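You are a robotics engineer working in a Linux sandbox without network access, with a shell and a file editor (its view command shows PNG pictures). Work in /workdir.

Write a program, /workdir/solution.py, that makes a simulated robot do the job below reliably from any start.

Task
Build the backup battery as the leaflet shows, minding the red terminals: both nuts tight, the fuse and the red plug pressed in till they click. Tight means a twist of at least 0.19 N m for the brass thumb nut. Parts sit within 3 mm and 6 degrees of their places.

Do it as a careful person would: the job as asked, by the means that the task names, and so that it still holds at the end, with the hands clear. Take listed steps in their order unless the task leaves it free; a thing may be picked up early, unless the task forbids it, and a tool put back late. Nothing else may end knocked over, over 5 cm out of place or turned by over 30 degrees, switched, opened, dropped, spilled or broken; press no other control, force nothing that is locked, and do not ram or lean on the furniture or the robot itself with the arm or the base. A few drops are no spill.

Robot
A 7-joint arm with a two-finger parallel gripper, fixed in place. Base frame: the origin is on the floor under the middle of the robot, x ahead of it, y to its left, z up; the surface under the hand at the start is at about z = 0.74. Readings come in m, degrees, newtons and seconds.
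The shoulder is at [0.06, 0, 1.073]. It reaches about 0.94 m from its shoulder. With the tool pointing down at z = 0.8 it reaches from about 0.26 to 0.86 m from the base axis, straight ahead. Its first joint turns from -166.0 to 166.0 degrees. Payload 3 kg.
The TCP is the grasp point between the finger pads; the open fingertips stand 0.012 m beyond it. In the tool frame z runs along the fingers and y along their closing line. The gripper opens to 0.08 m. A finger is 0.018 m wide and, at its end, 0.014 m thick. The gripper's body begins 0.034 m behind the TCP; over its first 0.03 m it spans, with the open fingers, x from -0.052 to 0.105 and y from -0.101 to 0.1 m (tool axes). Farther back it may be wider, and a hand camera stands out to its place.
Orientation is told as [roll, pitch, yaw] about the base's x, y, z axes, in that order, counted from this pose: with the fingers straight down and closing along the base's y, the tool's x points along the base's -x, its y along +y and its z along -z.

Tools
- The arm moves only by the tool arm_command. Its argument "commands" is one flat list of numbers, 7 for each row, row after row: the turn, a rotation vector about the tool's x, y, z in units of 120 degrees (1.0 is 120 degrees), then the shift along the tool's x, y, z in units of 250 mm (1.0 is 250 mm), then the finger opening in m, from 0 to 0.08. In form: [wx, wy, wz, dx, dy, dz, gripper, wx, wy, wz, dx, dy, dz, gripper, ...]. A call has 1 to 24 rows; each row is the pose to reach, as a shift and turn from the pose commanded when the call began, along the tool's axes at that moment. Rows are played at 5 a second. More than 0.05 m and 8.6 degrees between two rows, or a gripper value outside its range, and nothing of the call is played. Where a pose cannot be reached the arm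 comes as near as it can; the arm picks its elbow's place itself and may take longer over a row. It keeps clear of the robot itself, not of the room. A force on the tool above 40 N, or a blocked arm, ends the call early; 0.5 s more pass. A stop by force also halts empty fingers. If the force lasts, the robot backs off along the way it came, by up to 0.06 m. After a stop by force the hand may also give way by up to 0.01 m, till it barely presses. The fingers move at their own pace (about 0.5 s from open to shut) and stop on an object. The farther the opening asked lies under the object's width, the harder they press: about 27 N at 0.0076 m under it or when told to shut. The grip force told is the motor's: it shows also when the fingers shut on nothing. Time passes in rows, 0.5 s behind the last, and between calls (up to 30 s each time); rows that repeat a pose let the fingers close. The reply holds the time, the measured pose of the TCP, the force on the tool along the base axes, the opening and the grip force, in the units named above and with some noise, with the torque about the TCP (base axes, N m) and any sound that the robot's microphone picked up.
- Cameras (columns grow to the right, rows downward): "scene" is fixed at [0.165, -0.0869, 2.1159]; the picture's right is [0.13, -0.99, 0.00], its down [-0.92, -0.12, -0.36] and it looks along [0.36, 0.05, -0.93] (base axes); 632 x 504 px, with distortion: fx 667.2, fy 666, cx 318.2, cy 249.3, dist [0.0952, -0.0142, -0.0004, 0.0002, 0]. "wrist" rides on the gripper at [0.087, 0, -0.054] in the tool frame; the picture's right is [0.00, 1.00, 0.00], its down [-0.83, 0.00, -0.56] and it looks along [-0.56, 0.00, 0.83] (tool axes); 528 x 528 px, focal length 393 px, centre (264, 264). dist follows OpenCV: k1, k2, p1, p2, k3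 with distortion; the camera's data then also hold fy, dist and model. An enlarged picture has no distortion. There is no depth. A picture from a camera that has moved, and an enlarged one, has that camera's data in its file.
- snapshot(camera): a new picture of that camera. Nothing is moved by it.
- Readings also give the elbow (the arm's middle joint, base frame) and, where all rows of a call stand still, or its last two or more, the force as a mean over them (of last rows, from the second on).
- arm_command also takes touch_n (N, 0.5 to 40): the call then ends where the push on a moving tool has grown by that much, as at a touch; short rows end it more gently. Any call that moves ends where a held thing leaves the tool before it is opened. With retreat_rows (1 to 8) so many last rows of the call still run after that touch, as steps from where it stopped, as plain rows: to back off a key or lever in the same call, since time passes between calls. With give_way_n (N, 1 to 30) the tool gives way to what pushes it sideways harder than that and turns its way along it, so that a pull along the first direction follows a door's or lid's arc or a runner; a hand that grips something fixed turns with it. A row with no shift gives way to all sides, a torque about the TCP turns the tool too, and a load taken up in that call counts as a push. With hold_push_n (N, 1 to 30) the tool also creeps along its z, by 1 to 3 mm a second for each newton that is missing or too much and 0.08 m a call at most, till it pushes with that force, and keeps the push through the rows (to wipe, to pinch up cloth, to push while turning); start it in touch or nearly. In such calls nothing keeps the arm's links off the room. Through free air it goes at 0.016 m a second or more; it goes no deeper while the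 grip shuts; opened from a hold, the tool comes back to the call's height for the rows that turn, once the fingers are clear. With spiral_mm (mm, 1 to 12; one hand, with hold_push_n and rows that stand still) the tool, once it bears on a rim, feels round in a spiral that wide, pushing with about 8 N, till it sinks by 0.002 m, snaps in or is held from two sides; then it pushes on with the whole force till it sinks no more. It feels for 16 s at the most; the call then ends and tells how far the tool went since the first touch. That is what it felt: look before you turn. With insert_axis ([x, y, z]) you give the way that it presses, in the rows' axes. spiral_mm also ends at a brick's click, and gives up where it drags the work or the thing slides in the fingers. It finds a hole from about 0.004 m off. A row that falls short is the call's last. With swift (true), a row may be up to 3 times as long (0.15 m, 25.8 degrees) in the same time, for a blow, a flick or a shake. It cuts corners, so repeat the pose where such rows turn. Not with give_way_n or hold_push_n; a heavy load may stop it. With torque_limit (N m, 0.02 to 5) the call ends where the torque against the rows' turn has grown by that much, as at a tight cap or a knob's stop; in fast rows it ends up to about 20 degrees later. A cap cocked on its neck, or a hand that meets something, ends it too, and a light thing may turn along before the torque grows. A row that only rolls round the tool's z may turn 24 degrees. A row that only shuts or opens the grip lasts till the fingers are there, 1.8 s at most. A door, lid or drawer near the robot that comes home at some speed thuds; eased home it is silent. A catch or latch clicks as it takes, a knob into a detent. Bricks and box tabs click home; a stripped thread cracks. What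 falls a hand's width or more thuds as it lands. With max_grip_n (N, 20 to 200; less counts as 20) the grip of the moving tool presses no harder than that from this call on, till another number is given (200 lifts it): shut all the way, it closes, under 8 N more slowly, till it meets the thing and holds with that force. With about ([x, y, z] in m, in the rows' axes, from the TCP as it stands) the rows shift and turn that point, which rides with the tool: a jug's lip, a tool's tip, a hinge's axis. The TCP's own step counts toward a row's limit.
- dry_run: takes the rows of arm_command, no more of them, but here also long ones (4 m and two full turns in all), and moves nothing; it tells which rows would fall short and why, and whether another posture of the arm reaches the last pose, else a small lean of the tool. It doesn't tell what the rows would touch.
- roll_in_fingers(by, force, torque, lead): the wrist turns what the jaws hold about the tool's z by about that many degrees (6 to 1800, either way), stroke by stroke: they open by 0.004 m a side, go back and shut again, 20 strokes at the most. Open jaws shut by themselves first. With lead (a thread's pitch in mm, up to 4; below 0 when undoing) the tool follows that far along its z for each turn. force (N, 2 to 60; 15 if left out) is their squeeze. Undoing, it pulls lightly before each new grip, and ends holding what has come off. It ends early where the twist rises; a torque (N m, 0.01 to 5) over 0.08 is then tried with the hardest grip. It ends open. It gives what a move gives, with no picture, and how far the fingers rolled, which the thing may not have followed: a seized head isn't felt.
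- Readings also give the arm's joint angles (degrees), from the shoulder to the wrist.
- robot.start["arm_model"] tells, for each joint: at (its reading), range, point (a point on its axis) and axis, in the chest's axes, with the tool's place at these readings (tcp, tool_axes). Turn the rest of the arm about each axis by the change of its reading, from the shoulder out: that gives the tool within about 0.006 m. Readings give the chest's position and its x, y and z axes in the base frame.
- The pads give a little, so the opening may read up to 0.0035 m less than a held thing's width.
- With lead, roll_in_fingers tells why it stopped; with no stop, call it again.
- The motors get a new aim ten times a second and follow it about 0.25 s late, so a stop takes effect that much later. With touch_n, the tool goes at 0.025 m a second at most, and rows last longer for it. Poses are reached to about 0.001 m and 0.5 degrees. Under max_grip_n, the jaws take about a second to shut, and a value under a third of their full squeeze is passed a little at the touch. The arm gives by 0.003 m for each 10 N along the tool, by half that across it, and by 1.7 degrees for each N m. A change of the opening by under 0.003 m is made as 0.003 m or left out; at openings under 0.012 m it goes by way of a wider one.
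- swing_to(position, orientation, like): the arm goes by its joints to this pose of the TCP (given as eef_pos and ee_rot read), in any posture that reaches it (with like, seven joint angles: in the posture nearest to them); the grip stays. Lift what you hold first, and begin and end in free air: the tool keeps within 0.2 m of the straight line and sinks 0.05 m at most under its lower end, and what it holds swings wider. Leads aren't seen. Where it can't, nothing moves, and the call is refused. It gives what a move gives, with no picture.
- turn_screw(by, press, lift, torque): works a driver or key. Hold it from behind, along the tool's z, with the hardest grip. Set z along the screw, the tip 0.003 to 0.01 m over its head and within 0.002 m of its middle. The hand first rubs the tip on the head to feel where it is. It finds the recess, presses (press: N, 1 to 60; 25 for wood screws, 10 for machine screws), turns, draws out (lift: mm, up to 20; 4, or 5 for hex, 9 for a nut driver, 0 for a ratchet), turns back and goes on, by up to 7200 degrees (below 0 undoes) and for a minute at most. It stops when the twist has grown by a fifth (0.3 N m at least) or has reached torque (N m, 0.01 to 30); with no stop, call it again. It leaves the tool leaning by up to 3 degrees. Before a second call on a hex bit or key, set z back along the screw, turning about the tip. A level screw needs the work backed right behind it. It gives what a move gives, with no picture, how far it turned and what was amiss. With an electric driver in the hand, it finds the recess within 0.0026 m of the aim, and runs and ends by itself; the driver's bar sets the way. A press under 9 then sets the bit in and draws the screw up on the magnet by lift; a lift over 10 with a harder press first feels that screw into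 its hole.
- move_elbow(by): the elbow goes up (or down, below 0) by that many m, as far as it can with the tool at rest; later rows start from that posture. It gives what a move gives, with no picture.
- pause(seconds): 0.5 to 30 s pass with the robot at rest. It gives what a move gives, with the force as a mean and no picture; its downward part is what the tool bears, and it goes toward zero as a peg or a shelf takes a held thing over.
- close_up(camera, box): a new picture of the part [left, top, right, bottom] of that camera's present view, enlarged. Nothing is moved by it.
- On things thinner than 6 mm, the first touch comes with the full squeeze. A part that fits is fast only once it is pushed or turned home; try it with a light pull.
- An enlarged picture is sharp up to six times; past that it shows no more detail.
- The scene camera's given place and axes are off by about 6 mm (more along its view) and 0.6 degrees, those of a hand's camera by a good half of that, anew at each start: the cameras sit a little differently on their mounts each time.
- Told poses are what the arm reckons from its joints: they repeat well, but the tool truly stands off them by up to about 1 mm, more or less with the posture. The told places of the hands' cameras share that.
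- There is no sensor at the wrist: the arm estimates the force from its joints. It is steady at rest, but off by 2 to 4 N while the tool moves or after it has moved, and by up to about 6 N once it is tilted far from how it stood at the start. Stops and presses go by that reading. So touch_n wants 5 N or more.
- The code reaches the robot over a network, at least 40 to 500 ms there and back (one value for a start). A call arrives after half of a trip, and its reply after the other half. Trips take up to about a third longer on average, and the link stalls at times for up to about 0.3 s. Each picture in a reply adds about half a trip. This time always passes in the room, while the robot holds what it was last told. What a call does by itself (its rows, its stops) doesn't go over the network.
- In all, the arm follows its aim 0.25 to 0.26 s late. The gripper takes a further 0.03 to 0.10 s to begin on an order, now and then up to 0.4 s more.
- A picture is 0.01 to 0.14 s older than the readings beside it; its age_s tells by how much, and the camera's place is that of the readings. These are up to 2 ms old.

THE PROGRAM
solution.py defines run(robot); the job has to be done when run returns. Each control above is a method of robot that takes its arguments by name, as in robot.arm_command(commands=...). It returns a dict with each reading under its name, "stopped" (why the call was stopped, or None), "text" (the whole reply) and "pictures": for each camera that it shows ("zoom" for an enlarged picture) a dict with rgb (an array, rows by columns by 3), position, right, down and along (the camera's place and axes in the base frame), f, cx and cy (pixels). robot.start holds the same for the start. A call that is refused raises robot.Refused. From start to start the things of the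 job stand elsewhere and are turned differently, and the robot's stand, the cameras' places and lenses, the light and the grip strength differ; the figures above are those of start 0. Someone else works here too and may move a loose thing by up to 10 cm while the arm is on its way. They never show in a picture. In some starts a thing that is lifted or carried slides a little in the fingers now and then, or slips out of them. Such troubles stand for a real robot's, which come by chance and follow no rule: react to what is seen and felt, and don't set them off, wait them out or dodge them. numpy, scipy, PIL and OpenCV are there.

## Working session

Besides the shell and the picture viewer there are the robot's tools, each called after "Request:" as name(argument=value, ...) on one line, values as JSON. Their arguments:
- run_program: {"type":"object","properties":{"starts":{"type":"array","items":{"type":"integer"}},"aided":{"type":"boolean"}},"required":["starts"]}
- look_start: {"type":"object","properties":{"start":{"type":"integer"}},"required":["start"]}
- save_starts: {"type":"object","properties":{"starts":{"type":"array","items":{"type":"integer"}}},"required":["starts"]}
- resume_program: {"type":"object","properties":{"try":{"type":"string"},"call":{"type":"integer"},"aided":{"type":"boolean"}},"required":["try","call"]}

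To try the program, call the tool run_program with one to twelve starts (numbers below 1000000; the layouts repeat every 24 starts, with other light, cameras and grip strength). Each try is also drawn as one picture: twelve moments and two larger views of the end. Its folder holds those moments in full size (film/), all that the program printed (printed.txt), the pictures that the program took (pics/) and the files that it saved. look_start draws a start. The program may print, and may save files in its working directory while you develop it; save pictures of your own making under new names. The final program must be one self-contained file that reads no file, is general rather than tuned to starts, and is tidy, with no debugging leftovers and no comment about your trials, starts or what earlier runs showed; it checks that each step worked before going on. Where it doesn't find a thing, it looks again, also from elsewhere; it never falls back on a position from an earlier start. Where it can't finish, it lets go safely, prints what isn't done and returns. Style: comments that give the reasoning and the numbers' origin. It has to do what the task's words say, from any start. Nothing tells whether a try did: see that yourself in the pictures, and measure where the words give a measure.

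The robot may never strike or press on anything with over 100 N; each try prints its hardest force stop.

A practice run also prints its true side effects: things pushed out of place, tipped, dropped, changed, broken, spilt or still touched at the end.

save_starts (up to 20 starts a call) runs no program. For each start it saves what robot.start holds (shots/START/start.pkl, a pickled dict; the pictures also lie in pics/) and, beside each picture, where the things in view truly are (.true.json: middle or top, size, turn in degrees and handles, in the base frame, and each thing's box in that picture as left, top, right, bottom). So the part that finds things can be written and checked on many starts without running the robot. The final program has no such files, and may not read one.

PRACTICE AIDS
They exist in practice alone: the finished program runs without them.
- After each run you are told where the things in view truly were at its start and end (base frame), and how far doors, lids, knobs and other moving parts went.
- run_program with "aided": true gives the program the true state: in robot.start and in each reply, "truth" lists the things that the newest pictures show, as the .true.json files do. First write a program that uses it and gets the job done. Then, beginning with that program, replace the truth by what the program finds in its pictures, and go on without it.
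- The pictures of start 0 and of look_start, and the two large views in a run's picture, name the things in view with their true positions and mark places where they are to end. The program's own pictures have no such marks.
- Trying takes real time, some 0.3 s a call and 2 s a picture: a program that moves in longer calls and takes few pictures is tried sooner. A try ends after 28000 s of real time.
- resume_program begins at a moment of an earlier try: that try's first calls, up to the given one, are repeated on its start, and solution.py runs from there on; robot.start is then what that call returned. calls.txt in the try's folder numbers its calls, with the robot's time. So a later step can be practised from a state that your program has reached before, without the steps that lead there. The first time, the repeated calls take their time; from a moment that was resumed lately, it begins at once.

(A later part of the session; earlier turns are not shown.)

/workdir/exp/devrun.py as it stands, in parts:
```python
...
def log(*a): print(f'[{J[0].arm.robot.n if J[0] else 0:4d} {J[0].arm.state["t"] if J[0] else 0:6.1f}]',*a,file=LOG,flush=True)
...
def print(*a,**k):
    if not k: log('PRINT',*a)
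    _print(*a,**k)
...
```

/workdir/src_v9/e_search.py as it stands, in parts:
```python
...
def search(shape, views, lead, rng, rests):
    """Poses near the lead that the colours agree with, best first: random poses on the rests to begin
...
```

```bash
cd /workdir; for s in 15 17 14; do echo == $s; grep -n -B9 -A1 "PRINT the" runs/037_start$s/log.txt | cut -c1-190 | head -64; done
```

```text
== 15
96-[ 291  412.4]   battery 0.44 [0.25 0.01 0.76]mm [0.   0.09 0.  ]deg
97-[ 294  417.7]   load 0.75 [ 0.19 -0.35 -0.34]mm [ 0.04 -0.17 -0.07]deg g 0.016 44.6
98-[ 294  417.7]   battery 0.47 [-0.08 -0.04 -0.34]mm [ 0.02 -0.08  0.04]deg
99-[ 306  432.0]   battery 0.47 [ 0.06  0.06 -0.5 ]mm [ 0.   -0.07  0.04]deg
100-[ 306  432.0]   sits [-0.03 -0.23  0.44]mm [0.06 0.48 0.07]deg
101-[ 306  432.0] VERIFY the right divider True 0.63 0.90
102-[ 306  432.0] checkpoint 7 real 605
103-[ 306  432.0] plan the rear link at [ 0.18 -0.51  0.75] w 14.0 tcp [-0.   -1.83 26.61] lean 12>12 seat cost 1.0 1.3s
104-[ 311  440.5]   inspect [0.73 0.62] [ 0.17 -0.46  0.  ]mm [ 0.    0.   -0.87]deg lift -0.0 tilt 0
105:[ 315  446.5] PRINT the rear link: the link seems to have been moved
106-[ 315  446.5] plan the rear link at [ 0.18 -0.51  0.75] w 14.0 tcp [ 0.    1.83 26.61] lean 12>12 seat cost 1.0 1.2s
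107-[ 321  453.2]   recover link [ 0.18 -0.51  0.75] shows (np.float64(-0.999999411133862), np.float64(2.4489012997515807))
108-[ 331  466.3]   found [ 0.11 -0.44  0.75] [0.68 0.58] lift -0.0 tilt 0
109:[ 331  466.3] PRINT the rear link: the link isn't where it was
110-[ 331  466.3] plan the rear link at [ 0.49 -0.53  0.75] w 14.0 tcp [-0.   -1.83 26.61] lean 12>12 seat cost 1.0 1.2s
--
198-[ 671  956.5]    tight? True 0.12 [0.0, -0.8, -0.3]
199-[ 677  963.8]    ! arm_command stopped in row 2: the torque grew by the amount asked; the commanded pose is now the measured one F [0.2, -1.3, -0.7] g 0.024 None []
200-[ 677  964.8]    tight? True 0.16 [0.2, -1.3, -0.7]
201-[ 682  969.5]   battery 0.68 [-0.51 -1.05 -0.33]mm [-0.48  0.07  0.29]deg
202-[ 682  969.5]   sits [-0.28  1.66 -0.41]mm [ 0.28 -0.21  0.  ]deg
203-[ 682  969.5] VERIFY the left nut True 0.72 0.85
204-[ 682  969.5] checkpoint 12 real 1367
205-[ 682  969.5] plan the right nut at [ 0.14 -0.69  0.75] w 25.0 tcp [ 0.    7.12 15.17] lean 24>54 seat cost 0.6 0.3s
206-[ 688  977.9]   inspect [0.62 0.44] [-0.97  1.55  0.91]mm [13.94  1.7  -0.  ]deg lift -1.0 tilt 92
207:[ 688  977.9] PRINT the right nut: the nut lies otherwise than it seemed
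208-[ 688  977.9] plan the right nut at [ 0.14 -0.69  0.75] w 25.0 tcp [ 0.    8.04 13.58] lean 26>66 seat cost 0.6 0.2s
209-[ 692  982.8]   inspect [0.75 0.79] [  0.16 -11.81   9.5 ]mm [-92.05  -0.23  -0.  ]deg lift -0.0 tilt 0
210:[ 692  982.8] PRINT the right nut: the nut lies otherwise than it seemed
211-[ 692  982.8] plan the right nut at [ 0.14 -0.69  0.75] w 25.0 tcp [-0.   -0.92 18.75] lean 6>6 seat cost 0.6 0.6s
212-[ 698  995.7]   inspect [0.77 0.75] [ 0.17 -0.24  0.01]mm [-0.  0.  0.]deg lift 0.0 tilt 0
213-[ 707 1007.9]    ! arm_command None F [-0.5, 1.0, -1.4] g 0.0136 thud ['heard: thud']
214-[ 708 1009.2]   load 0.10 [-0.  0. -0.]mm [0. 0. 0.]deg g 0.0136 0.0
215-[ 708 1009.2] replan True table [ 0.07 -0.52  0.74]
216-[ 709 1009.2]    ! arm_command stopped in row 1: the held thing left the tool; the commanded pose is now the measured one F [0.4, 1.1, -1.7] g 0.0 None []
217-[ 710 1016.6]   recover nut [ 0.14 -0.69  0.75] shows (np.float64(0.9465810519984708), np.float64(1.1170913464165393))
218-[ 720 1029.1]   found [ 0.21 -0.74  0.75] [0.52 0.62] lift -0.0 tilt 0
219:[ 720 1029.1] PRINT the right nut: the nut slipped out of the fingers
220-[ 720 1029.1] plan the right nut at [ 0.21 -0.74  0.75] w 25.0 tcp [-0.65  0.65 18.75] lean 6>6 seat cost 0.6 0.5s
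--
234-[ 769 1088.3]   load 0.79 [ 0.08 -0.19 -0.54]mm [ 0.01 -0.25  0.13]deg g 0.0236 44.5
235-[ 769 1088.3]   battery 0.41 [ 0.21 -0.2  -0.26]mm [ 0.01 -0.03 -0.04]deg
236-[ 772 1091.6]    ! arm_command stopped in row 1: the force on the tool changed by as much as was asked; the commanded pose now lies on the ro F [-0.4, -0.6, -1.2] g 0.0236 None []
237-[ 775 1093.7]   load 0.80 [ 0.59 -0.09  0.47]mm [-1.04 -1.03 -0.1 ]deg g 0.0236 44.5
238-[ 775 1093.7]   battery 0.41 [0.21 0.25 0.19]mm [-0.02  0.    0.1 ]deg
239-[ 780 1098.7]    ! arm_command stopped in row 1: the force on the tool changed by as much as was asked; the commanded pose now lies on the ro F [-3.5, 1.7, 6.7] g 0.0236 None []
240-[ 783 1100.7]   load 0.79 [ 0.29 -0.22 -0.22]mm [-0.61 -0.71 -0.08]deg g 0.0236 45.3
241-[ 783 1100.7]   battery 0.45 [-0.11  0.07  0.01]mm [ 0.    0.02 -0.14]deg
242-[ 788 1105.5]    ! arm_command stopped in row 1: the force on the tool changed by as much as was asked; the commanded pose now lies on the ro F [-0.4, 0.7, 0.5] g 0.0236 None []
243:[ 790 1108.7] PRINT the right nut: it won't go in
244-[ 790 1108.7] replan True table [ 0.51 -0.08  0.74]
== 17
78-[ 251  324.0]   battery 0.36 [ 0.3  -0.13  0.36]mm [-0.01 -0.09  0.02]deg
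79-[ 267  340.1]   battery 0.39 [-0.5  -0.01 -1.96]mm [-0.03  0.32  0.  ]deg
80-[ 267  340.1]   sits [-1.13  0.21  1.32]mm [ 0.04 -0.7  -0.22]deg
81-[ 267  340.1] VERIFY the left divider True 0.58 0.76
82-[ 267  340.1] checkpoint 5 real 472
83-[ 267  340.1] plan the middle divider at [ 0.65 -0.29  0.8 ] w 16.0 tcp [-0.29  0.   92.78] lean 5>6 seat cost 0.0 1.5s
84-[ 272  349.7]   inspect [0.35 0.57] [-6.55  0.63 -1.75]mm [ 0.1   2.67 -0.08]deg lift 4.7 tilt 4
85-[ 282  361.3]   load 0.75 [ 5.24 -0.54  0.7 ]mm [-0.32 -4.    0.03]deg g 0.016 42.0
86-[ 286  369.1]   load 0.77 [-0.26  0.92  0.32]mm [ 0.36 -1.5   0.13]deg g 0.016 42.3
87:[ 286  369.1] PRINT the middle divider: the divider has shifted in the fingers
88-[ 286  369.1] replan False seat
--
113-[ 366  466.7]   load 0.75 [ 0.02 -0.4   0.3 ]mm [-0.32 -0.03  0.75]deg g 0.0129 42.1
114-[ 366  466.7]   battery 0.41 [ 0.32 -0.2  -0.44]mm [-0.19 -0.02 -0.08]deg
115-[ 371  471.1]   load 0.77 [-0.15  0.38  0.18]mm [0.41 0.04 0.5 ]deg g 0.0129 41.9
116-[ 376  475.2]   battery 0.37 [ 0.07  0.61 -1.59]mm [ 0.13 -0.06  0.08]deg
117-[ 376  475.2]   sits [ 0.03 -0.91  1.3 ]mm [0.09 0.09 0.44]deg
118-[ 376  475.2] VERIFY the rear link True 0.55 0.87
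119-[ 376  475.2] checkpoint 8 real 670
120-[ 376  475.2] plan the left front link at [ 0.44 -0.28  0.75] w 14.0 tcp [-0.   -1.83 26.61] lean 12>12 seat cost 1.0 0.8s
121-[ 381  482.1]   inspect [0.77 0.57] [ 0.41 -0.94 -0.  ]mm [-0.   -0.   -0.29]deg lift -0.0 tilt 0
122:[ 385  487.3] PRINT the left front link: the link seems to have been moved
123-[ 385  487.3] plan the left front link at [ 0.44 -0.28  0.75] w 14.0 tcp [-0.   -1.83 26.61] lean 12>12 seat cost 1.0 0.8s
124-[ 389  490.2]   recover link [ 0.44 -0.28  0.75] shows (np.float64(-0.999999381375532), np.float64(2.331099208720761))
125-[ 399  503.4]   found [ 0.5  -0.26  0.75] [0.81 0.58] lift -0.0 tilt 0
126:[ 399  503.4] PRINT the left front link: the link isn't where it was
127-[ 399  503.4] plan the left front link at [ 0.5  -0.26  0.75] w 14.0 tcp [-0.   -1.83 26.61] lean 12>12 seat cost 1.0 0.8s
--
248-[ 871 1159.6]   battery 0.48 [ 0.25 -0.35 -0.23]mm [-0.04  0.06 -0.1 ]deg
249-[ 877 1165.4]   load 0.71 [0.85 0.13 0.18]mm [ 0.19 -1.59  0.75]deg g 0.0282 41.6
250-[ 877 1165.4]   battery 0.47 [-0.04 -0.06 -0.02]mm [ 0.   -0.09  0.  ]deg
251-[ 883 1169.2]   load 0.69 [ 0.56 -0.29  0.12]mm [-0.14 -1.64  0.92]deg g 0.0282 42.1
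252-[ 883 1169.2]   battery 0.47 [ 0.1   0.27 -0.08]mm [ 0.   -0.01 -0.03]deg
253-[ 894 1177.7]   load 0.60 [-11.34  -0.34   1.57]mm [-0.62 22.59  1.11]deg g 0.0282 42.2
254-[ 894 1177.7]   SITS NOT [11.96  1.16  9.42]mm [  0.71 -22.64   0.72]deg
255-[ 897 1178.9]   load 0.63 [ 4.92  0.93 -2.99]mm [  1.08 -11.38  -1.78]deg g 0.0282 42.4
256-[ 897 1178.9]   battery 0.49 [-0.19 -0.54  0.12]mm [-0.03  0.1  -0.08]deg
257:[ 908 1189.0] PRINT the fuse: it won't go in
258-[ 908 1189.0] replan True table [ 0.3  -0.57  0.75]
== 14
262-[ 921 1354.4]   inspect [0.91 0.61] [-0.03  0.66 -0.1 ]mm [-0.08 -0.    0.03]deg lift -0.0 tilt 108
263-[ 931 1367.8]   load 0.55 [-0.31  0.16 -2.45]mm [ 0.11 -0.24 -0.05]deg g 0.029 27.7
264-[ 936 1374.3]   load 0.56 [ 0.18 -0.16 -0.88]mm [ 0.11 -0.34  0.13]deg g 0.029 28.2
265-[ 939 1376.1]   load 0.58 [-0.51  0.64 -0.51]mm [ 0.1   0.12 -0.29]deg g 0.029 28.2
266-[ 939 1376.1]   holder 0.67 [ 0.56  0.43 -1.02]mm [-0.   -0.04 -0.11]deg
267-[ 942 1378.4]   load 0.59 [ 0.79 -0.08  0.7 ]mm [ 0.17 -0.31 -0.1 ]deg g 0.029 28.3
268-[ 942 1378.4]   holder 0.71 [ 0.07 -0.17  0.11]mm [-0.   -0.01 -0.06]deg
269-[ 947 1385.7] plan the plug at [0.64 0.3  0.76] w 30.0 tcp [ 0.29  0.   29.78] lean 6>6 seat cost 0.0 0.3s
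270-[ 953 1392.0]   inspect [0.86 0.62] [ 2.06 -0.15 -3.11]mm [-0.01  0.05 20.83]deg lift 0.0 tilt 0
271:[ 953 1392.0] PRINT the plug: the plug lies otherwise than it seemed
272-[ 953 1392.0] plan the plug at [0.64 0.3  0.76] w 30.0 tcp [-0.61  0.   32.77] lean 6>6 seat cost 0.4 0.2s
```

```bash
cd /workdir; sed -n 220,275p runs/037_start15/log.txt | cut -c1-200; echo; sed -n 232,285p runs/037_start17/log.txt | cut -c1-200
```

```text
[ 720 1029.1] plan the right nut at [ 0.21 -0.74  0.75] w 25.0 tcp [-0.65  0.65 18.75] lean 6>6 seat cost 0.6 0.5s
[ 725 1039.8]   inspect [0.64 0.68] [-0.33 -0.11  0.  ]mm [-0.  0. -0.]deg lift 0.0 tilt 0
[ 735 1053.1]   load 0.67 [-0.05 -0.51  1.09]mm [-0.15  0.35 -0.07]deg g 0.0236 44.4
[ 740 1061.5]   load 0.76 [-0.02 -0.7  -2.06]mm [-0.39 -0.68  0.2 ]deg g 0.0236 45.3
[ 740 1061.5]   battery 0.47 [-0.3   0.03 -0.71]mm [-0.01  0.05  0.31]deg
[ 743 1064.8]   load 0.80 [-0.14  0.11  0.2 ]mm [-0.01 -0.1   0.29]deg g 0.0236 45.2
[ 743 1064.8]   battery 0.39 [-0.49 -0.25 -0.19]mm [-0.02 -0.02  0.41]deg
[ 746 1068.3]    ! arm_command stopped in row 1: the force on the tool changed by as much as was asked; the commanded pose now lies on the ro F [-1.7, -0.2, -1.5] g 0.0236 None []
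[ 749 1070.4]   load 0.80 [ 0.08 -0.33 -0.03]mm [-0.08 -0.3   0.23]deg g 0.0236 44.8
[ 749 1070.4]   battery 0.41 [ 0.15 -0.11 -0.08]mm [ 0.02 -0.03  0.03]deg
[ 758 1079.1]    ! arm_command stopped in row 1: the force on the tool changed by as much as was asked; the commanded pose now lies on the ro F [0.0, -0.5, -0.3] g 0.0236 None []
[ 761 1081.1]   load 0.78 [0.15 0.21 0.48]mm [-0.38 -0.33  0.18]deg g 0.0236 45.1
[ 761 1081.1]   battery 0.42 [-0.11  0.19  0.29]mm [-0.01  0.01  0.01]deg
[ 766 1086.2]    ! arm_command stopped in row 1: the force on the tool changed by as much as was asked; the commanded pose now lies on the ro F [-2.9, -2.0, -1.8] g 0.0236 None []
[ 769 1088.3]   load 0.79 [ 0.08 -0.19 -0.54]mm [ 0.01 -0.25  0.13]deg g 0.0236 44.5
[ 769 1088.3]   battery 0.41 [ 0.21 -0.2  -0.26]mm [ 0.01 -0.03 -0.04]deg
[ 772 1091.6]    ! arm_command stopped in row 1: the force on the tool changed by as much as was asked; the commanded pose now lies on the ro F [-0.4, -0.6, -1.2] g 0.0236 None []
[ 775 1093.7]   load 0.80 [ 0.59 -0.09  0.47]mm [-1.04 -1.03 -0.1 ]deg g 0.0236 44.5
[ 775 1093.7]   battery 0.41 [0.21 0.25 0.19]mm [-0.02  0.    0.1 ]deg
[ 780 1098.7]    ! arm_command stopped in row 1: the force on the tool changed by as much as was asked; the commanded pose now lies on the ro F [-3.5, 1.7, 6.7] g 0.0236 None []
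[ 783 1100.7]   load 0.79 [ 0.29 -0.22 -0.22]mm [-0.61 -0.71 -0.08]deg g 0.0236 45.3
[ 783 1100.7]   battery 0.45 [-0.11  0.07  0.01]mm [ 0.    0.02 -0.14]deg
[ 788 1105.5]    ! arm_command stopped in row 1: the force on the tool changed by as much as was asked; the commanded pose now lies on the ro F [-0.4, 0.7, 0.5] g 0.0236 None []
[ 790 1108.7] PRINT the right nut: it won't go in
[ 790 1108.7] replan True table [ 0.51 -0.08  0.74]
[ 794 1119.1]   load 0.81 [-0.16  1.06  0.29]mm [ 0.1  -0.22 -0.03]deg g 0.0236 44.9
[ 797 1123.0]    ! arm_command stopped in row 1: the force on the tool changed by as much as was asked; the commanded pose now lies on the ro F [-1.2, 0.3, -0.6] g 0.0236 None []
[ 800 1128.8] plan the right nut at [ 0.51 -0.08  0.75] w 25.0 tcp [ 0.65 -0.65 18.75] lean 6>6 seat cost 0.6 0.7s
[ 804 1132.0]   inspect [0.81 0.76] [ 0.33  0.08 -0.53]mm [ 0.17  0.11 -0.  ]deg lift 0.0 tilt 0
[ 814 1145.0]   load 0.66 [ 0.83 -0.65  0.19]mm [-0.15 -0.14 -0.05]deg g 0.0236 44.9
[ 819 1149.7]   load 0.68 [-0.24 -0.09 -1.51]mm [-0.16  0.17 -0.3 ]deg g 0.0236 45.6
[ 819 1149.7]   battery 0.52 [0.74 0.31 0.19]mm [-0.   -0.01 -0.  ]deg
[ 822 1152.7]   load 0.71 [0.06 0.23 0.46]mm [ 0.31 -0.06  0.11]deg g 0.0236 45.7
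[ 822 1152.7]   battery 0.46 [ 0.19  0.11 -0.06]mm [-0.   -0.01 -0.08]deg
[ 827 1157.4]    ! arm_command stopped in row 1: the force on the tool changed by as much as was asked; the commanded pose now lies on the ro F [-3.0, -2.1, 0.2] g 0.0236 None []
[ 830 1159.7]   load 0.70 [-0.12 -0.16 -0.05]mm [0.15 0.11 0.07]deg g 0.0236 44.9
[ 830 1159.7]   battery 0.43 [-0.28  0.01  0.21]mm [-0.01  0.    0.12]deg
[ 833 1162.5]    ! arm_command stopped in row 1: the force on the tool changed by as much as was asked; the commanded pose now lies on the ro F [-1.1, -0.8, -0.2] g 0.0236 None []
[ 836 1164.6]   load 0.71 [-0.34  0.51 -0.13]mm [0.46 0.64 0.07]deg g 0.0236 44.7
[ 836 1164.6]   battery 0.48 [ 0.31  0.02 -0.15]mm [ 0.   -0.   -0.11]deg
[ 841 1169.1]    ! arm_command stopped in row 1: the force on the tool changed by as much as was asked; the commanded pose now lies on the ro F [0.7, -1.8, -1.1] g 0.0236 None []
[ 844 1171.4]   load 0.72 [ 0.02 -0.13  0.19]mm [0.02 0.09 0.18]deg g 0.0236 45.1
[ 844 1171.4]   battery 0.49 [-0.16 -0.02  0.03]mm [ 0.02  0.   -0.09]deg
[ 851 1177.9]    ! arm_command stopped in row 1: the force on the tool changed by as much as was asked; the commanded pose now lies on the ro F [0.3, 0.0, 0.4] g 0.0236 None []
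[ 854 1179.9]   load 0.71 [ 0.09 -0.08 -0.  ]mm [ 0.44  0.5  -0.05]deg g 0.0236 44.6
[ 854 1179.9]   battery 0.50 [-0.03  0.13  0.02]mm [ 0.01 -0.    0.  ]deg
[ 862 1187.2]    ! arm_command stopped in row 1: the force on the tool changed by as much as was asked; the commanded pose now lies on the ro F [-3.7, -5.0, -1.5] g 0.0236 None []
[ 863 1188.6]   load 0.72 [0.25 0.02 0.01]mm [ 0.37  0.1  -0.01]deg g 0.0236 45.1
[ 868 1194.0]   battery 0.51 [ 0.11 -0.42 -0.04]mm [-0.02 -0.02  0.02]deg
[ 868 1194.0]   sits [-0.1   2.04  6.67]mm [-0.4  -0.47  0.  ]deg
[ 868 1194.0] VERIFY the right nut True 0.73 0.69
[ 873 1199.1]   battery 0.50 [-0.36  1.74  0.13]mm [ 0.38 -0.01 -0.36]deg
[ 874 1199.1]    nut 0.60 [68.41  1.75  7.06]
[ 889 1228.8]    nut 0.73 [68.79  2.22  5.44]
[ 902 1254.3]    nut 0.71 [68.63  2.26  4.55]
[ 915 1279.7]    nut 0.69 [69.42  2.39  3.11]

[ 808 1090.3]   inspect [0.72 0.59] [0.   0.31 0.48]mm [-0.3 -0.   0. ]deg lift -0.0 tilt 90
[ 818 1102.3]   load 0.72 [-0.02 -0.91  0.06]mm [-0.16  0.03  0.22]deg g 0.0275 41.7
[ 823 1107.4]   load 0.74 [ 2.92 -0.14  0.1 ]mm [ 0.05 -1.35 -0.2 ]deg g 0.0275 42.3
[ 829 1116.4] plan the fuse at [ 0.28 -0.59  0.76] w 29.0 tcp [-10.64   0.    24.56] lean 66>24 seat cost 1.4 0.1s
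[ 835 1123.4]   inspect [0.93 0.61] [ 0.51  1.12 -0.27]mm [ 0.06  0.02 -0.12]deg lift 16.0 tilt 90
[ 845 1134.7]   load 0.56 [ 0.27 -0.07  0.25]mm [-0.01 -2.93  0.05]deg g 0.0282 41.6
[ 850 1143.9]   load 0.61 [ 0.42  0.32 -0.24]mm [-0.62  3.47 -0.52]deg g 0.0282 41.4
[ 850 1143.9]   battery 0.40 [ 0.65 -0.06 -1.3 ]mm [-0.17 -0.5  -0.17]deg
[ 853 1146.7]   load 0.58 [-0.86 -0.41  0.31]mm [-0.18  1.1  -0.47]deg g 0.0282 41.6
[ 853 1146.7]   battery 0.60 [1.07 0.04 0.81]mm [0.02 0.   0.25]deg
[ 858 1150.5]   load 0.65 [-19.76   0.78   3.05]mm [ 0.25 32.16 -0.18]deg g 0.0282 41.9
[ 858 1150.5]   SITS NOT [19.54 -0.65 10.73]mm [ -0.14 -32.19  -0.32]deg
[ 861 1151.7]   load 0.58 [14.79 -0.91  6.36]mm [  0.05 -27.53  -3.07]deg g 0.0282 41.7
[ 861 1151.7]   battery 0.65 [-0.99 -0.29  0.18]mm [-0.08  0.29  0.05]deg
[ 868 1157.7]    ! arm_command stopped in row 1: the force on the tool changed by as much as was asked; the commanded pose now lies on the ro F [-1.5, -0.5, 2.7] g 0.0282 None []
[ 871 1159.6]   load 0.70 [ 1.62  0.57 -0.83]mm [ 0.67  0.86 -0.67]deg g 0.0282 42.1
[ 871 1159.6]   battery 0.48 [ 0.25 -0.35 -0.23]mm [-0.04  0.06 -0.1 ]deg
[ 877 1165.4]   load 0.71 [0.85 0.13 0.18]mm [ 0.19 -1.59  0.75]deg g 0.0282 41.6
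[ 877 1165.4]   battery 0.47 [-0.04 -0.06 -0.02]mm [ 0.   -0.09  0.  ]deg
[ 883 1169.2]   load 0.69 [ 0.56 -0.29  0.12]mm [-0.14 -1.64  0.92]deg g 0.0282 42.1
[ 883 1169.2]   battery 0.47 [ 0.1   0.27 -0.08]mm [ 0.   -0.01 -0.03]deg
[ 894 1177.7]   load 0.60 [-11.34  -0.34   1.57]mm [-0.62 22.59  1.11]deg g 0.0282 42.2
[ 894 1177.7]   SITS NOT [11.96  1.16  9.42]mm [  0.71 -22.64   0.72]deg
[ 897 1178.9]   load 0.63 [ 4.92  0.93 -2.99]mm [  1.08 -11.38  -1.78]deg g 0.0282 42.4
[ 897 1178.9]   battery 0.49 [-0.19 -0.54  0.12]mm [-0.03  0.1  -0.08]deg
[ 908 1189.0] PRINT the fuse: it won't go in
[ 908 1189.0] replan True table [ 0.3  -0.57  0.75]
[ 911 1197.8]   load 0.49 [ 3.   -0.49  0.53]mm [-0.22 -1.48  0.52]deg g 0.0282 41.4
[ 913 1199.4]   load 0.49 [ 1.43 -0.42 -0.13]mm [-1.06 -0.95  0.13]deg g 0.0282 42.2
[ 913 1199.4]   holder 0.64 [ 0.58 -0.79 -0.85]mm [ 0.02  0.06 -0.04]deg
[ 915 1201.1]   load 0.50 [ 3.52 -0.16  1.19]mm [  1.14 -14.04   0.01]deg g 0.0282 42.1
[ 915 1201.1]   holder 0.63 [0.52 0.63 0.5 ]mm [-0.01  0.03  0.12]deg
[ 920 1207.9] plan the fuse at [ 0.3  -0.57  0.76] w 29.0 tcp [ 0.   0.  27.8] lean 0>0 seat cost 0.5 0.4s
[ 926 1212.9]   inspect [0.85 0.67] [ 1.29 -0.74  0.92]mm [-0.37 -0.41  1.28]deg lift 6.3 tilt 1
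[ 936 1224.0]   load 0.62 [-0.33  0.29 -0.79]mm [0.16 0.62 0.17]deg g 0.0282 41.7
[ 941 1232.7]   load 0.67 [-4.18  0.06  0.32]mm [-0.38  2.83 -0.78]deg g 0.0282 42.1
[ 941 1232.7]   battery 0.66 [ 0.18  1.29 -0.13]mm [ 0.1  -0.22  0.03]deg
[ 944 1235.9]   load 0.72 [ 2.85  0.14 -0.41]mm [ 0.15 -2.28  0.42]deg g 0.0282 41.9
[ 944 1235.9]   battery 0.65 [ 0.21 -0.07 -0.04]mm [ 0.03 -0.03 -0.04]deg
[ 955 1245.2]   load 0.68 [ 0.24 -0.06 -0.19]mm [ 0.25 -0.51  0.26]deg g 0.0282 42.3
[ 963 1251.0]    ! arm_command None F [-1.5, 2.1, 14.2] g 0.0282 snap ['heard: snap']
[ 969 1257.0]   battery 0.61 [-0.83 -0.14 -0.56]mm [-0.03  0.22  0.15]deg
[ 969 1257.0]   sits [-1.23  0.85  3.23]mm [ 1.07 -1.16  0.93]deg
[ 969 1257.0] VERIFY the fuse True 0.62 0.93
[ 971 1257.0]   battery 0.62 [ 0.01 -0.15  0.06]mm [-0.01  0.02 -0.05]deg
[ 971 1257.0]   sits [-1.14  0.86  3.01]mm [ 1.1  -1.08  0.92]deg
[ 971 1257.0] VERIFY the fuse True 0.62 0.93
[ 971 1257.0] checkpoint 14 real 1889
[ 971 1257.0] plan the plug at [ 0.15 -0.47  0.75] w 30.0 tcp [12.16  0.   26.13] lean 0>0 table [ 0.49 -0.1   0.75] tilt 108>108 cost 1.4 13.0s
[ 976 1277.5]   inspect [0.84 0.63] [ 0.06 -1.06  0.17]mm [-0.2  -0.    0.06]deg lift -0.0 tilt 108
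[ 986 1289.4]   load 0.57 [-0.96  0.72 -0.67]mm [-0.02  0.43  0.18]deg g 0.0286 41.9
[ 991 1297.6]   load 0.57 [-0.68 -1.13 -0.47]mm [-0.23 -0.78  0.21]deg g 0.0286 42.1
[ 997 1305.8] plan the plug at [ 0.51 -0.11  0.75] w 30.0 tcp [12.24  0.   27.58] lean 30>78 seat cost 1.4 0.1s
[1003 1311.4]   inspect [0.94 0.69] [ 0.57 -0.02  3.77]mm [ 0.31  0.22 -0.2 ]deg lift -0.0 tilt 108
```

```bash
cd /workdir; cat > tmp/st1.py <<'E'
import glob,re
for f in sorted(glob.glob('runs/03[2457]_start*/log.txt')):
    L=open(f).read().split('\n');out=f[5:-8]
    for name in ('left nut','right nut'):
        i=[k for k,l in enumerate(L) if f'plan the {name}' in l]
        j=[k for k,l in enumerate(L) if f'VERIFY the {name} True' in l]
        if not i or not j: continue
        seg=L[i[0]:j[0]]
        n=sum('changed by as much' in l for l in seg)
        s=[re.search(r'\[([^\[\]]*)\]mm',L[k-1]).group(1) for k in j if 'sits' in L[k-1]]
        out+=f' | stops {n} '+' ; '.join(s)
    print(out)
E
python3 tmp/st1.py; cat src/c2_parts.py
```

```text
032_start24 | stops 0 -0.47  0.38  6.61 ; -0.03  0.82  2.11 | stops 0 1.35 1.19 7.43 ; 1.81 0.97 0.62
032_start26 | stops 0 -0.45  0.76  7.26 ; -1.05 -0.19  1.6  | stops 1 -0.13  1.61  6.39 ; 0.62 1.05 0.65
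032_start29 | stops 0 0.65 0.14 7.1  ;  0.38 -0.13  0.79 | stops 6  0.4  -1.69  5.92 ;  0.91 -2.21  0.97
032_start30 | stops 2 -1.01  0.18  6.63 ; -1.06  0.2  -0.02 | stops 1 0.22 0.41 6.77 ; -0.08  0.69  1.46
032_start32 | stops 0 0.12 0.48 6.06 ; -0.09  0.99  0.09 | stops 0  0.92 -1.18  7.64 ;  1.07 -0.37  1.84
032_start33 | stops 2 0.09 0.47 6.89 ; -0.41  0.51  0.89 | stops 1  0.78 -0.14  7.94 ; -0.44 -0.35  2.33
034_start73 | stops 3 -1.27  0.65  8.06 ; -1.59  0.95  1.44 | stops 0 -0.15  0.11  6.37 ; -0.68  0.3   0.73
034_start75 | stops 0 -1.32 -0.94  7.92 ; -0.6  -1.21  2.37
034_start76 | stops 1  0.38 -0.99  7.12 ;  0.45 -0.93  2.28 | stops 0 0.2  0.37 6.81 ; 0.88 0.39 1.32
034_start80 | stops 0  0.3  -0.02  6.63 ; -0.54  0.23  0.84 | stops 1 0.54 0.3  7.88 ; -0.03  0.5   2.68
034_start82 | stops 0 -0.69  0.51  6.59 ; -0.24  0.21  2.24 | stops 0 0.86 0.03 7.59 ;  1.09 -0.52  0.65
034_start83 | stops 1 -0.35  0.27  7.78 ;  0.51 -0.63  2.46 | stops 0 1.05 0.27 8.09 ;  1.31 -0.34  1.43
035_start101
035_start102 | stops 0 0.27 0.56 6.64 ; -0.98  0.59  0.14 | stops 0  0.28 -0.29  5.96 ; -0.04  0.06  0.32
035_start103 | stops 0 -0.09  0.44  5.94 ; -0.38 -0.13  0.42 | stops 0  1.18 -0.15  7.95 ;  1.22 -0.36  0.68
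035_start104 | stops 1 -0.81  0.81  7.36 ; -1.29  0.5   0.5  | stops 0 -0.18 -0.91  6.14 ; -0.17 -0.72  0.08
035_start107
035_start99 | stops 5 -0.68 -1.09  7.73 ; -0.9  -1.36  2.67 | stops 6  0.08 -1.71  7.41 ;  0.48 -1.95  1.1 
037_start12 | stops 0 -0.71  0.08  6.54 ; -1.87 -0.09  0.17 | stops 0 -1.    1.24  5.44
037_start13 | stops 1 0.38 0.63 6.43 ; -0.64  0.08 -0.33 | stops 0 -0.67  0.4   5.7  ; -0.54  0.45 -0.25
037_start14 | stops 1 -1.14  0.66  7.92 ; -0.28  1.09  2.24 | stops 1 -0.17  1.72  6.87 ; 0.43 1.59 1.16
037_start15 | stops 2 -0.07  1.79  5.73 ; -0.28  1.66 -0.41 | stops 12 -0.1   2.04  6.67 ; -0.35  1.05  2.66
037_start16 | stops 3 -0.65  0.81  7.13 ; -1.18  0.66  0.5  | stops 0 -0.07  0.85  6.13 ;  0.1   0.68 -0.32
037_start17 | stops 0 -0.68  0.96  7.2  ; -0.29  0.68  2.02 | stops 0 -0.13  0.9   6.1  ; 0.37 0.46 0.55

# ---------------------------------------------------------------- the parts
# Sizes in mm, measured on enlarged pictures from several sides. Each part has its origin at the
# middle of its foot and stands as in the finished battery: x runs along the frame, to the right
# as the leaflet shows it, and y to the back, away from the label.

PITCH = 30.6  # from cell to cell: 27 of cell and a gap of 3.6 for the divider
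STUD_X = 68.8
POST_Y = 18
FLOOR, RIB_TOP, PILLAR_TOP, STUD_TOP = 8.5, 23, 128.8, 163
DISC_TOP, POST_TOP = 91, 101  # on a cell
LID_TOP, FUSE_SEAT, PLUG_SEAT, SOCKET_X = 16, 28, 30, 36  # on the lid
BLADE, PIN = 10.2, 12  # what the fuse and the plug sink in by
SLOT_X = 24  # on the holder
LEAD = 1  # of the studs' thread
SIDES = (-1, 1)

SHAPES = {
    "frame": Shape(
        [block("grey", 0, 0, 189.6, 99.6, 0, FLOOR), block("label", 0, -32.4, 80.5, 0.1, 12.6, 36.3)]
        + [block("grey", s * STUD_X, 0, 17.6, 64.6, FLOOR, PILLAR_TOP) for s in SIDES]
        + [peg("steel", s * STUD_X, 0, 5.8, PILLAR_TOP, STUD_TOP, top=1) for s in SIDES]
        + [block("grey", 0, s * 30.45, 120, 3.7, FLOOR, 42.5) for s in SIDES]
        + [block("grey", k * PITCH, 0, 2.2, 57.2, FLOOR, RIB_TOP) for k in (-1, 0, 1)]),
    "cell": Shape(
        [block("blue", 0, 0, 27, 56, 0, 84), block("white", 0, 0, 27, 56, 84, 88, top=1),
         peg("red", 0, POST_Y, 17, 88, DISC_TOP), peg("black", 0, -POST_Y, 17, 88, DISC_TOP)]
        + [peg("steel", 0, s * POST_Y, 6, DISC_TOP, POST_TOP, top=1) for s in SIDES]),
    "divider": Shape([block("green", 0, 0, 2.5, 55, 0, 73.4), block("green", 0, 0, 2.5, 16, 73.4, 100)]),
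    "link": Shape(
        [block("orange", 0, 0, 14, 14, 3.9, 26, top=1.5), block("copper", 0, 0, 44.6, 14, 0, 3.9)],
        [hole(s * PITCH / 2, 0, 8, z, facing) for s in SIDES for z, facing in ((3.9, 1), (0, -1))]),
    "lid": Shape(
        [block("black", 0, 0, 171.8, 69.9, 0, LID_TOP), block("silver", 0, 0, 12, 48, LID_TOP, 42, top=2),
         block("silver", -SOCKET_X, 0, 14, 36, LID_TOP, FUSE_SEAT), peg("steel", SOCKET_X, 0, 22, LID_TOP, PLUG_SEAT)]
        + [peg(colour, s * 50, 26, 12, LID_TOP, 21.6) for s, colour in zip(SIDES, ("red", "black"))]
        + [peg(colour, s * 1.5 * PITCH, POST_Y, 16, -24, 0) for s, colour in zip(SIDES, ("red", "black"))],
        [hole(s * STUD_X, 0, 7.7, LID_TOP) for s in SIDES]
        + [slot(-SOCKET_X, 0, 4.2, 23.3, FUSE_SEAT), hole(SOCKET_X, 0, 14, PLUG_SEAT)]),
    "nut": Shape([peg("brass", 0, 0, 25, 4, 17), peg("brass", 0, 0, 17.5, 0, 4)], [hole(0, 0, 6.7, 17), hole(0, 0, 6.7, 0, -1)]),
    "fuse": Shape([block("yellow", 0, 0, 9, 29, BLADE, 32.1, top=1),
                   block("steel", 0, 0, 2.7, 22, 0, BLADE, foot=0.9)]),
    "plug": Shape([block("red", 0, 0, 7, 30, 15.8, 37.6, foot=1.4, top=1.4), peg("red", 0, 0, 20, PIN, 15.8),
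                   peg("red", 0, 0, 11.8, 0, PIN, foot=1.15)]),
    # The wooden aids: a holder for fuse and plug, the dividers' rack, a rail and a stand.
    "holder": Shape([block("wood", 0, 0, 90, 44, 0, 16)], [slot(-SLOT_X, 0, 6.1, 25, 16), slot(SLOT_X, 0, 13.7, 13.7, 16)]),
    "rack": Shape([block("wood", 0, 0, 120, 72, 0, 6)]
                  + [block("wood", 40 * k + 5 * s, 0, 6, 72, 6, 30) for k in (-1, 0, 1) for s in SIDES]),
    "rail": Shape([block("wood", 0, 0, 120, 60, 0, 6)] + [block("wood", 0, 7 * s, 120, 6, 6, 14) for s in SIDES]),
    "stand": Shape([block("wood", 0, 0, 170, 80, 0, 6)] + [block("wood", 79 * s, 0, 6, 80, 6, 31.6) for s in SIDES]),
}

STOCK = dict(cell=4, lid=1, divider=3, fuse=1, plug=1, link=3, stand=1, rail=1, holder=1, rack=1, nut=2)
RACK_SLOTS = [shift(40 * MM * k, 0, 6 * MM) for k in (-1, 0, 1)]

# The ways that things may lie: the frame and the aids are never upset; a part lies on one of
# the large faces of its hull, or stands.
STANDING = np.eye(3)[None]
RESTS = dict.fromkeys(("frame", "holder", "rack", "rail", "stand"), STANDING)
RESTS.update({name: np.concatenate([STANDING, shape.rests]) for name, shape in SHAPES.items() if name not in RESTS})
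RESTS["nut"] = np.array([np.eye(3), rx(180), rx(90)])

# The turns that leave a part looking and fitting the same.
TWINS = {name: [pose(rz(a)) for a in range(0, 360, step)] for name, step in dict(
    cell=360, lid=360, divider=180, link=180, fuse=180, plug=180, nut=45).items()}
OVERTURNED = pose(rx(180), (0, 0, 21 * MM))  # a nut the other way up, with its knurl in the same place


def nearest_twin(name, T, other):
    if name == "nut":  # round, for all that matters
        return pose(tipping(other[:3, 2], T[:3, 2]) @ other[:3, :3], T[:3, 3])
    return min((T @ twin for twin in TWINS.get(name, [np.eye(4)])), key=lambda twin: gap(twin, other)[1])
```

```bash
cd /workdir; cat src/d_view.py; cat exp/hooks.py | head -80
```

```text
# ---------------------------------------------------------------- pictures

class Optics:
    """What all pictures of the hand camera share."""

    def __init__(self):
        self.mount = np.eye(4)  # the camera's true pose in the axes of its told one
        self.white = None  # the colour of the table top


class View:
    """One picture of the hand camera. cover is what rode with the hand: the fingers and their load."""

    CELL = 2  # colours are judged on squares of this many pixels

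    def __init__(self, picture, optics, cover=()):
        self.rgb, self.optics, self.cover = picture["rgb"], optics, list(cover)
        self.size = np.array(self.rgb.shape[1::-1])
        axes = np.array([picture["right"], picture["down"], picture["along"]], float).T
        self.told = pose(Rotation.from_matrix(axes).as_matrix(), picture["position"])
        self.f, self.middle = float(picture["f"]), np.array([picture["cx"], picture["cy"]], float)
        self.depth = self.claim = None

    @property
    def camera(self):
        return self.told @ self.optics.mount

    @property
    def eye(self):
        return self.camera[:3, 3]

    def pixels(self, local):
        """Points in the camera's axes -> pixels; a pixel's middle is at its number + 0.5."""
        return local[..., :2] / np.maximum(local[..., 2:], 1e-3) * self.f + self.middle

    def project(self, points):
        return self.pixels(apply(inv(self.camera), points))

    def rays(self, uv):
        """Rays through pixels, in the base frame, scaled to unit depth."""
        xy = (np.asarray(uv, float) - self.middle) / self.f
        return np.concatenate([xy, np.ones_like(xy[..., :1])], -1) @ self.camera[:3, :3].T

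    def inside(self, uv, border=0.0):
        return ((uv >= border) & (uv < self.size - border)).all(-1)

    @cached_property
    def likeness(self):
        """For each of the SURFACES, how much likelier each square is under it than at large: -1 to 1."""
        colours = cv2.resize(self.rgb.astype(np.float32), tuple(self.size // self.CELL), interpolation=cv2.INTER_AREA)
        q = np.log(colours / self.optics.white + 0.05)
        x = np.stack([q[..., 0] - q[..., 1], q[..., 2] - q[..., 1], q.max(-1)], -1)
        densities = []
        for _, middle, spread, (uv, ul, vl) in SURFACES.values():
            root = np.linalg.cholesky(np.outer(spread, spread) * [[1, uv, ul], [uv, 1, vl], [ul, vl, 1]])
            densities.append((1 + (((x - middle) @ inv(root).T) ** 2).sum(-1) / 3) ** -3 / np.prod(np.diag(root)))
        mixture = np.tensordot([s[0] for s in SURFACES.values()], densities, 1)
        likeness = (np.clip(np.log(densities / mixture), -2, 2) / 2).astype(np.float32)
        glare = (colours[..., 0] > 245) & (colours[..., 1] > 215)  # any glossy face may mirror a lamp
        for name in GLOSSY:
            likeness[SURFACE_NUMBER[name], glare] = 0.4
        return likeness

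    def paint(self, things):
        """Note where the known things stand in the picture, and how well they explain it there."""
        self.depth = np.full(self.likeness.shape[1:], np.inf, np.float32)
        self.claim = np.zeros_like(self.depth)
        for thing in self.cover + list(things):
            self.add(thing)

    def add(self, thing):
        eye = apply(inv(thing.T), self.eye)
        for solid in thing.shape.solids:
            uv = self.project(apply(thing.T, solid.corners)) / self.CELL
            (u0, v0), (u1, v1) = np.clip([uv.min(0), uv.max(0) + 1], 0, self.depth.shape[::-1]).astype(int)
            if u1 > u0 and v1 > v0:
                grid = (np.stack(np.meshgrid(np.arange(u0, u1), np.arange(v0, v1)), -1) + 0.5) * self.CELL
                toward = self.rays(grid) @ (thing.T[:3, :3] @ solid.normals.T) + 1e-12
                t = (solid.offsets - solid.normals @ eye) / toward
                enter, leave = np.where(toward < 0, t, 0).max(-1), np.where(toward > 0, t, np.inf).min(-1)
                area = np.s_[v0:v1, u0:u1]
                front = (enter < leave) & (enter < self.depth[area])
                self.depth[area][front] = enter[front]
                self.claim[area][front] = self.likeness[SURFACE_NUMBER[solid.colour]][area][front].clip(0)

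    def lookup(self, local):
        """For points in the camera's axes: their squares' numbers, and which are in plain sight."""
        uv = self.pixels(local) / self.CELL
        rows, columns = self.depth.shape
        u, v = uv[..., 0], uv[..., 1]
        inside = (u >= 0) & (u < columns) & (v >= 0) & (v < rows)
        square = np.where(inside, v.astype(int) * columns + u.astype(int), 0)
        return square, inside & (local[..., 2] < self.depth.ravel()[square] + 3 * MM)

    @cached_property
    def smooth(self):
        # The root evens out the contrast between dark and bright parts.
        return cv2.GaussianBlur(np.sqrt((self.rgb.astype(np.float32) + 4) / 255), (0, 0), 0.8)

    def steps(self, uv, normal, reach, count=4):
        """The strongest colour steps on short lines through uv: their offsets (px) and strengths."""
        offsets = np.arange(-reach - 2, reach + 3.0)
        line = uv[:, None] + offsets[:, None] * normal[:, None] - 0.5
        profile = 0
        for aside in (-2, 0, 2):
            at = (line + aside * normal[:, None, ::-1] * (1, -1)).astype(np.float32)
            profile = profile + cv2.remap(self.smooth, at[..., 0], at[..., 1], cv2.INTER_LINEAR,
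                                          borderMode=cv2.BORDER_REPLICATE) / 3
        slope = np.linalg.norm(profile[:, 2:] - profile[:, :-2], axis=2)
        before, here, after = slope[:, :-2], slope[:, 1:-1], slope[:, 2:]
        peak = np.where((here > before) & (here >= after), here, 0)
        place = offsets[2:-2] + 0.5 * (before - after) / np.minimum(before - 2 * here + after, -1e-6)
        best = np.argsort(-peak, axis=1)[:, :count]
        return np.take_along_axis(place, best, 1), np.take_along_axis(peak, best, 1)


# ---------------------------------------------------------------- fitting edges

def hidden(points, eye, others):
    """Which points lie behind one of the other things."""
    result = np.zeros(len(points), bool)
    rays, distance = unit(points - eye), np.linalg.norm(points - eye, axis=1)
    for other in others:
        near = (np.linalg.norm(np.cross(rays, other.middle - eye), axis=1) < other.shape.radius) & ~result
        if near.any():
            depth = other.shape.cast(apply(inv(other.T), eye), rays[near] @ other.T[:3, :3])[0]
            result[near] = depth < distance[near] - MM
    return result


class Outline:
    """The edges of a thing that one view should show, and the steps found within reach (m) of them."""

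    FAINT = 0.02  # a step this small is about three times the pictures' grain

    def __init__(self, thing, view, reach, others, count=400):
        shape, T, self.view = thing.shape, thing.T, view
        self.scale = np.linalg.norm(thing.middle - view.eye) / view.f  # m per pixel
        self.points = np.zeros((0, 3))
        if not view.inside(view.project(thing.middle), -shape.radius / self.scale):
            return
        edge, share = shape.visible_edges(apply(inv(T), view.eye), max(3 * self.scale, 20 * shape.radius / count))
        world = apply(T, shape.edge_points(edge, share))
        keep = view.inside(view.project(world), 4)
        keep[keep] = ~hidden(world[keep], view.eye, view.cover + [o for o in others if o is not thing])
        if keep.sum() < 5:
            return
        self.edge, self.share = edge[keep], share[keep]
        self.points, self.uv = shape.edge_points(self.edge, self.share), view.project(world[keep])
        along = unit(shape.ends[self.edge, 1] - shape.ends[self.edge, 0])
        self.normal = unit(view.project(apply(T, self.points + along * 0.1 * MM)) - self.uv)[:, ::-1] * (1, -1)
        self.found, strength = view.steps(self.uv, self.normal, int(np.clip(reach / self.scale, 3, 60)))
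        strength = np.where(strength > 0.15 * strength[:, :1], strength, 0)
        self.strength = strength ** 2 / (strength ** 2 + (2 * self.FAINT) ** 2) * (strength > self.FAINT)
        self.strength *= self.colouring(thing)

    def colouring(self, thing):
        """How well the colours beside each step suit its edge, 0.2 to 1: where the thing lies they
        should be its own, but for glare, and beyond its outline they should be others."""
        view, shape = self.view, thing.shape
        expected, beside = [], []
        for aside in (-2.5, 2.5):
            rays = view.rays(self.uv + aside * self.normal) @ thing.T[:3, :3]
            depth, solid, _ = shape.cast(apply(inv(thing.T), view.eye), rays)
            expected.append(np.where(np.isfinite(depth), shape.layers[solid], -1)[:, None])
            at = self.uv[:, None] + (self.found[..., None] + aside) * self.normal[:, None]
            beside.append(np.clip(at // view.CELL, 0, view.size // view.CELL - 1).astype(int).T[::-1])
        fits = []
        for own, other, (v, u) in zip(expected, expected[::-1], beside):
            fits.append(np.where(own >= 0, np.clip(0.85 + 0.5 * view.likeness[own, v.T, u.T], 0.45, 1),
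                                 np.clip(1.2 - 0.75 * view.likeness[other, v.T, u.T], 0.45, 1)))
        return np.where(self.edge[:, None] < shape.n_solid_edges, fits[0] * fits[1], np.maximum(*fits))

    def moved(self, local):
        """How far (m) the edges have gone along their lines, with the thing at local in the camera's axes."""
        return ((self.view.pixels(apply(local, self.points)) - self.uv) * self.normal).sum(1) * self.scale

    def match(self, moved, spread):
        """The way (m) from each edge to its likeliest step, and the belief in that."""
        spread = max(spread, 0.7 * self.scale)
        way = self.found * self.scale - moved[:, None]
        belief = self.strength / (1 + (way / spread) ** 2 / 2) ** 2
        best = belief.argmax(1)[:, None]
        return np.take_along_axis(way, best, 1)[:, 0], np.take_along_axis(belief, best, 1)[:, 0]


# How far a fit may plausibly move a thing: turns (degrees), then shifts (mm).
ANYHOW = (15, 15, 15, 10, 10, 10)
ON_TABLE = (0.01, 0.01, 15, 10, 10, 0.01)
MOUNT_SLACK = (0.5, 0.5, 0.5, 4, 4, 4)  # as the camera's data are said to be off


def adjust(things, views, others, spreads, slack, axes=np.eye(3), calibrate=False):
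    """Move the things as one piece till their edges lie on those in the views, from coarse spreads (mm)
    to fine; slack counts along the axes. With calibrate each moves by itself, and the camera's mount is
    fitted too. Returns the share of the edges that were found."""
    optics = views[0].optics
    pivots = [pose(axes, thing.middle) for thing in (things if calibrate else things[:1])]
    pieces = [k * calibrate for k in range(len(things))]
    slack = np.reshape([MOUNT_SLACK if calibrate else (1e-6,) * 6] + [slack] * len(pivots), (-1, 2, 3))
    stiffness = (slack * [[np.pi / 180], [MM]]).ravel() ** -2.0
    x, mount = np.zeros(len(stiffness)), optics.mount
    rests = [inv(pivots[k]) @ thing.T for k, thing in zip(pieces, things)]
    probes = [nudge(e) for e in np.eye(6) * 1e-5]
    for spread in np.array(spreads) * MM:
        terms = []
        for (k, thing, rest), view in itertools.product(zip(pieces, things, rests), views):
            outline = Outline(thing, view, 3 * spread, others)
            if len(outline.points):
                C, A = inv(view.camera), thing.T @ inv(rest)
                J = [outline.moved(inv(p) @ C @ thing.T) for p in probes]
                J += [outline.moved(C @ A @ p @ rest) for p in probes]
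                # Neighbouring edge points err alike, so one view counts as 30 points at most.
                weight = min(1, 30 / len(outline.points)) / ((0.2 * MM) ** 2 + (0.6 * outline.scale) ** 2)
                terms.append((thing, outline, np.array(J).T / 1e-5, np.r_[0:6, 6 * k + 6:6 * k + 12], weight))
        for _ in range(4):
            H, b, beliefs = np.diag(stiffness), -stiffness * x, [np.zeros(10)]
            for thing, outline, J, columns, weight in terms:
                way, belief = outline.match(outline.moved(inv(outline.view.camera) @ thing.T), spread)
                H[np.ix_(columns, columns)] += weight * J.T @ (J * belief[:, None])
                b[columns] += weight * J.T @ (belief * way)
                beliefs.append(belief)
            x += np.linalg.solve(H, b)
            optics.mount = mount @ nudge(x[:6]) if calibrate else mount
            for k, thing, rest in zip(pieces, things, rests):
                thing.T = pivots[k] @ nudge(x[6 * k + 6:6 * k + 12]) @ rest
    return float(np.concatenate(beliefs).mean())
@after(Planner,'plan')
def _(s,parts,seat):
    t=time.time();r=yield
    if not r: log('plan',seat.label,'NONE %.1fs'%(time.time()-t));return
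    part,g,st=r
    A=part.T@g.poses[0];B=st.T@g.poses[0]
    log('plan',seat.label,'at',part.middle,'w',g.widths[0]*1e3,'tcp',g.poses[0][:3,3]*1e3,'lean %.0f>%.0f'%(angle_between(A[:3,2],-UP),angle_between(B[:3,2],-UP)),'seat' if st.seat else 'slot' if st.in_holder else f'table {st.T[:3,3]} tilt {angle_between(st.T[:3,2],UP):.0f}>{angle_between(st.rest.T[:3,2],UP):.0f}','cost %.1f'%g.costs[0],'%.1fs'%(time.time()-t))
@after(Planner,'replan')
def _(s,seat,regrip):
    st=yield
    log('replan',regrip,None if not st else 'seat' if st.seat else f'table {st.T[:3,3]}')
LAST={}
@after(Bench,'locate')
def _(s,*a,**k):
    LAST['locate']=yield
_adjust=adjust
def adjust(*a,**k):
    LAST['adjust']=r=_adjust(*a,**k)
    if a[0][0].name=='nut' and a[4][2]==.01 and a[4][0]==.5: log('   nut %.2f'%r,(inv(J[0].bench.built[0].T)@a[0][0].T)[:3,3]*1e3-(0,0,LID_Z))
    return r
@after(Bench,'sight_holder')
def _(s,views):
    h=s.named('holder')[0];old=h.T;e=yield
    log('  holder %.2f'%e,six(inv(old)@h.T));save(views,[h]+views[0].cover[2:],s.things,'hold')
@after(Bench,'shows')
def _(s,*a):
    LAST['shows']=yield
@after(Bench,'look')
def _(s,*a,**k):
    LAST['views']=yield
@after(Bench,'inspect')
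def _(s,part):
    old=part.T;yield
    log('  inspect',np.array(LAST['locate']),six(inv(old)@part.T),'lift %.1f tilt %.0f'%(part.lift*1e3,angle_between(part.T[:3,2],UP)));save(part.views,[part],s.things,'insp')
@after(Bench,'sight_load')
def _(s,views):
    old=s.in_hand;yield
    log('  load %.2f'%s.load_edges,six(inv(old)@s.in_hand),'g',s.arm.opening,s.arm.state['grip_force'])
    if len(views)==1: save(views,[s.load()],s.things,'load')
@after(Bench,'sight_battery')
def _(s,views,closely=()):
    old=s.built[0].T;e=yield
    log('  battery %.2f'%e,six(inv(old)@s.built[0].T));save(views,s.built+views[0].cover[2:],s.things,'bat')
@after(Bench,'recover')
def _(s,thing):
    old=thing.middle;log('  recover',thing.name,old,'shows',LAST.get('shows'))
    if 'views' in LAST: save(LAST['views'],[t for t in s.things if t.name!='leaflet'],s.things,'lost')
    yield
    log('  found',thing.middle,np.array(LAST['locate']),'lift %.1f tilt %.0f'%(thing.lift*1e3,angle_between(thing.T[:3,2],UP)))
    if thing.views: save(thing.views,[thing],s.things,'found')
@after(Job,'sits')
def _(s,part,seat,stop=0):
    r=yield
    if np.linalg.norm(part.middle-seat_pose(seat,s.bench.built)[:3,3])<.075 and (not r or part in s.bench.things): log('  sits' if r else '  SITS NOT',six(inv(seat_pose(seat,s.bench.built))@nearest_twin(part.name,part.T,seat_pose(seat,s.bench.built))))
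@after(Job,'verify')
def _(s,part,seat,stop=0):
    r=yield
    log('VERIFY',seat.label,r,'%.2f'%LAST['adjust'],'%.2f'%LAST['shows'][0]);save(LAST['views'],[part],s.bench.things,'ver')
@after(Job,'slide')
def _(s,g,way):
    A=s.bench.built[0].T@g.poses[0];log('SLIDE',way*1e3,'tcp',g.poses[0][:3,3]*1e3,'lean %.0f'%angle_between(A[:3,2],-UP));yield
    log('  slid',s.slid*1e3)
@after(Job,'place')
def _(s,seat):
    checkpoint(s,str(s.done));yield
@after(Arm,'roll')
def _(s,angles,jaws=None,**o):
    r=yield
    if o: log('   tight?',not r,s.state['torque'][2],s.state['wrist_force'])
@after(Bench,'survey')
def _(b):
    yield
    log('mount',six(b.optics.mount),'grip',b.arm.state['grip_force'])
    for t in b.things: log('   ',versus(t,[]))
@after(Job,'shove')
def _(s,part,g,way):
    A=part.T@g.poses[0];old=part.middle;log('SHOVE',part.name,old,way*1e3,'lean %.0f'%angle_between(A[:3,2],-UP));yield
    log('  shoved',(part.middle-old)*1e3)
@after(Bench,'reconsider')
def _(s,d):
```

```bash
cd /workdir; ls runs/037_start15/ | grep -E "^07[4-9]|^08[0-7]" | tr '\n' ' '; cat exp/m.py
```

```text
import sys,cv2,numpy as np,glob
run=sys.argv[1];ims=[]
for n in sys.argv[2:]:
    f=sorted(glob.glob(f'/workdir/runs/{run}/v*{n}*.jpg'))[0] if '/' not in n else f'/workdir/runs/{run}/{n}'
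    im=cv2.imread(f);h=400;im=cv2.resize(im,(im.shape[1]*h//im.shape[0],h),interpolation=cv2.INTER_AREA)
    for k in range(0,im.shape[1]-100,h if im.shape[1]%h==0 else 10**6):
        t=cv2.resize(im[:,k:k+h] if im.shape[1]%h==0 else im,(h,h)).copy();cv2.putText(t,f.split('/')[-1][:-4],(4,16),0,.55,(0,0,255),2);ims.append(t)
while len(ims)%3 and len(ims)>3: ims.append(np.zeros_like(ims[0]))
cv2.imwrite('/workdir/tmp/m.png',np.vstack([np.hstack(ims[k:k+3]) for k in range(0,len(ims),3)]))
```

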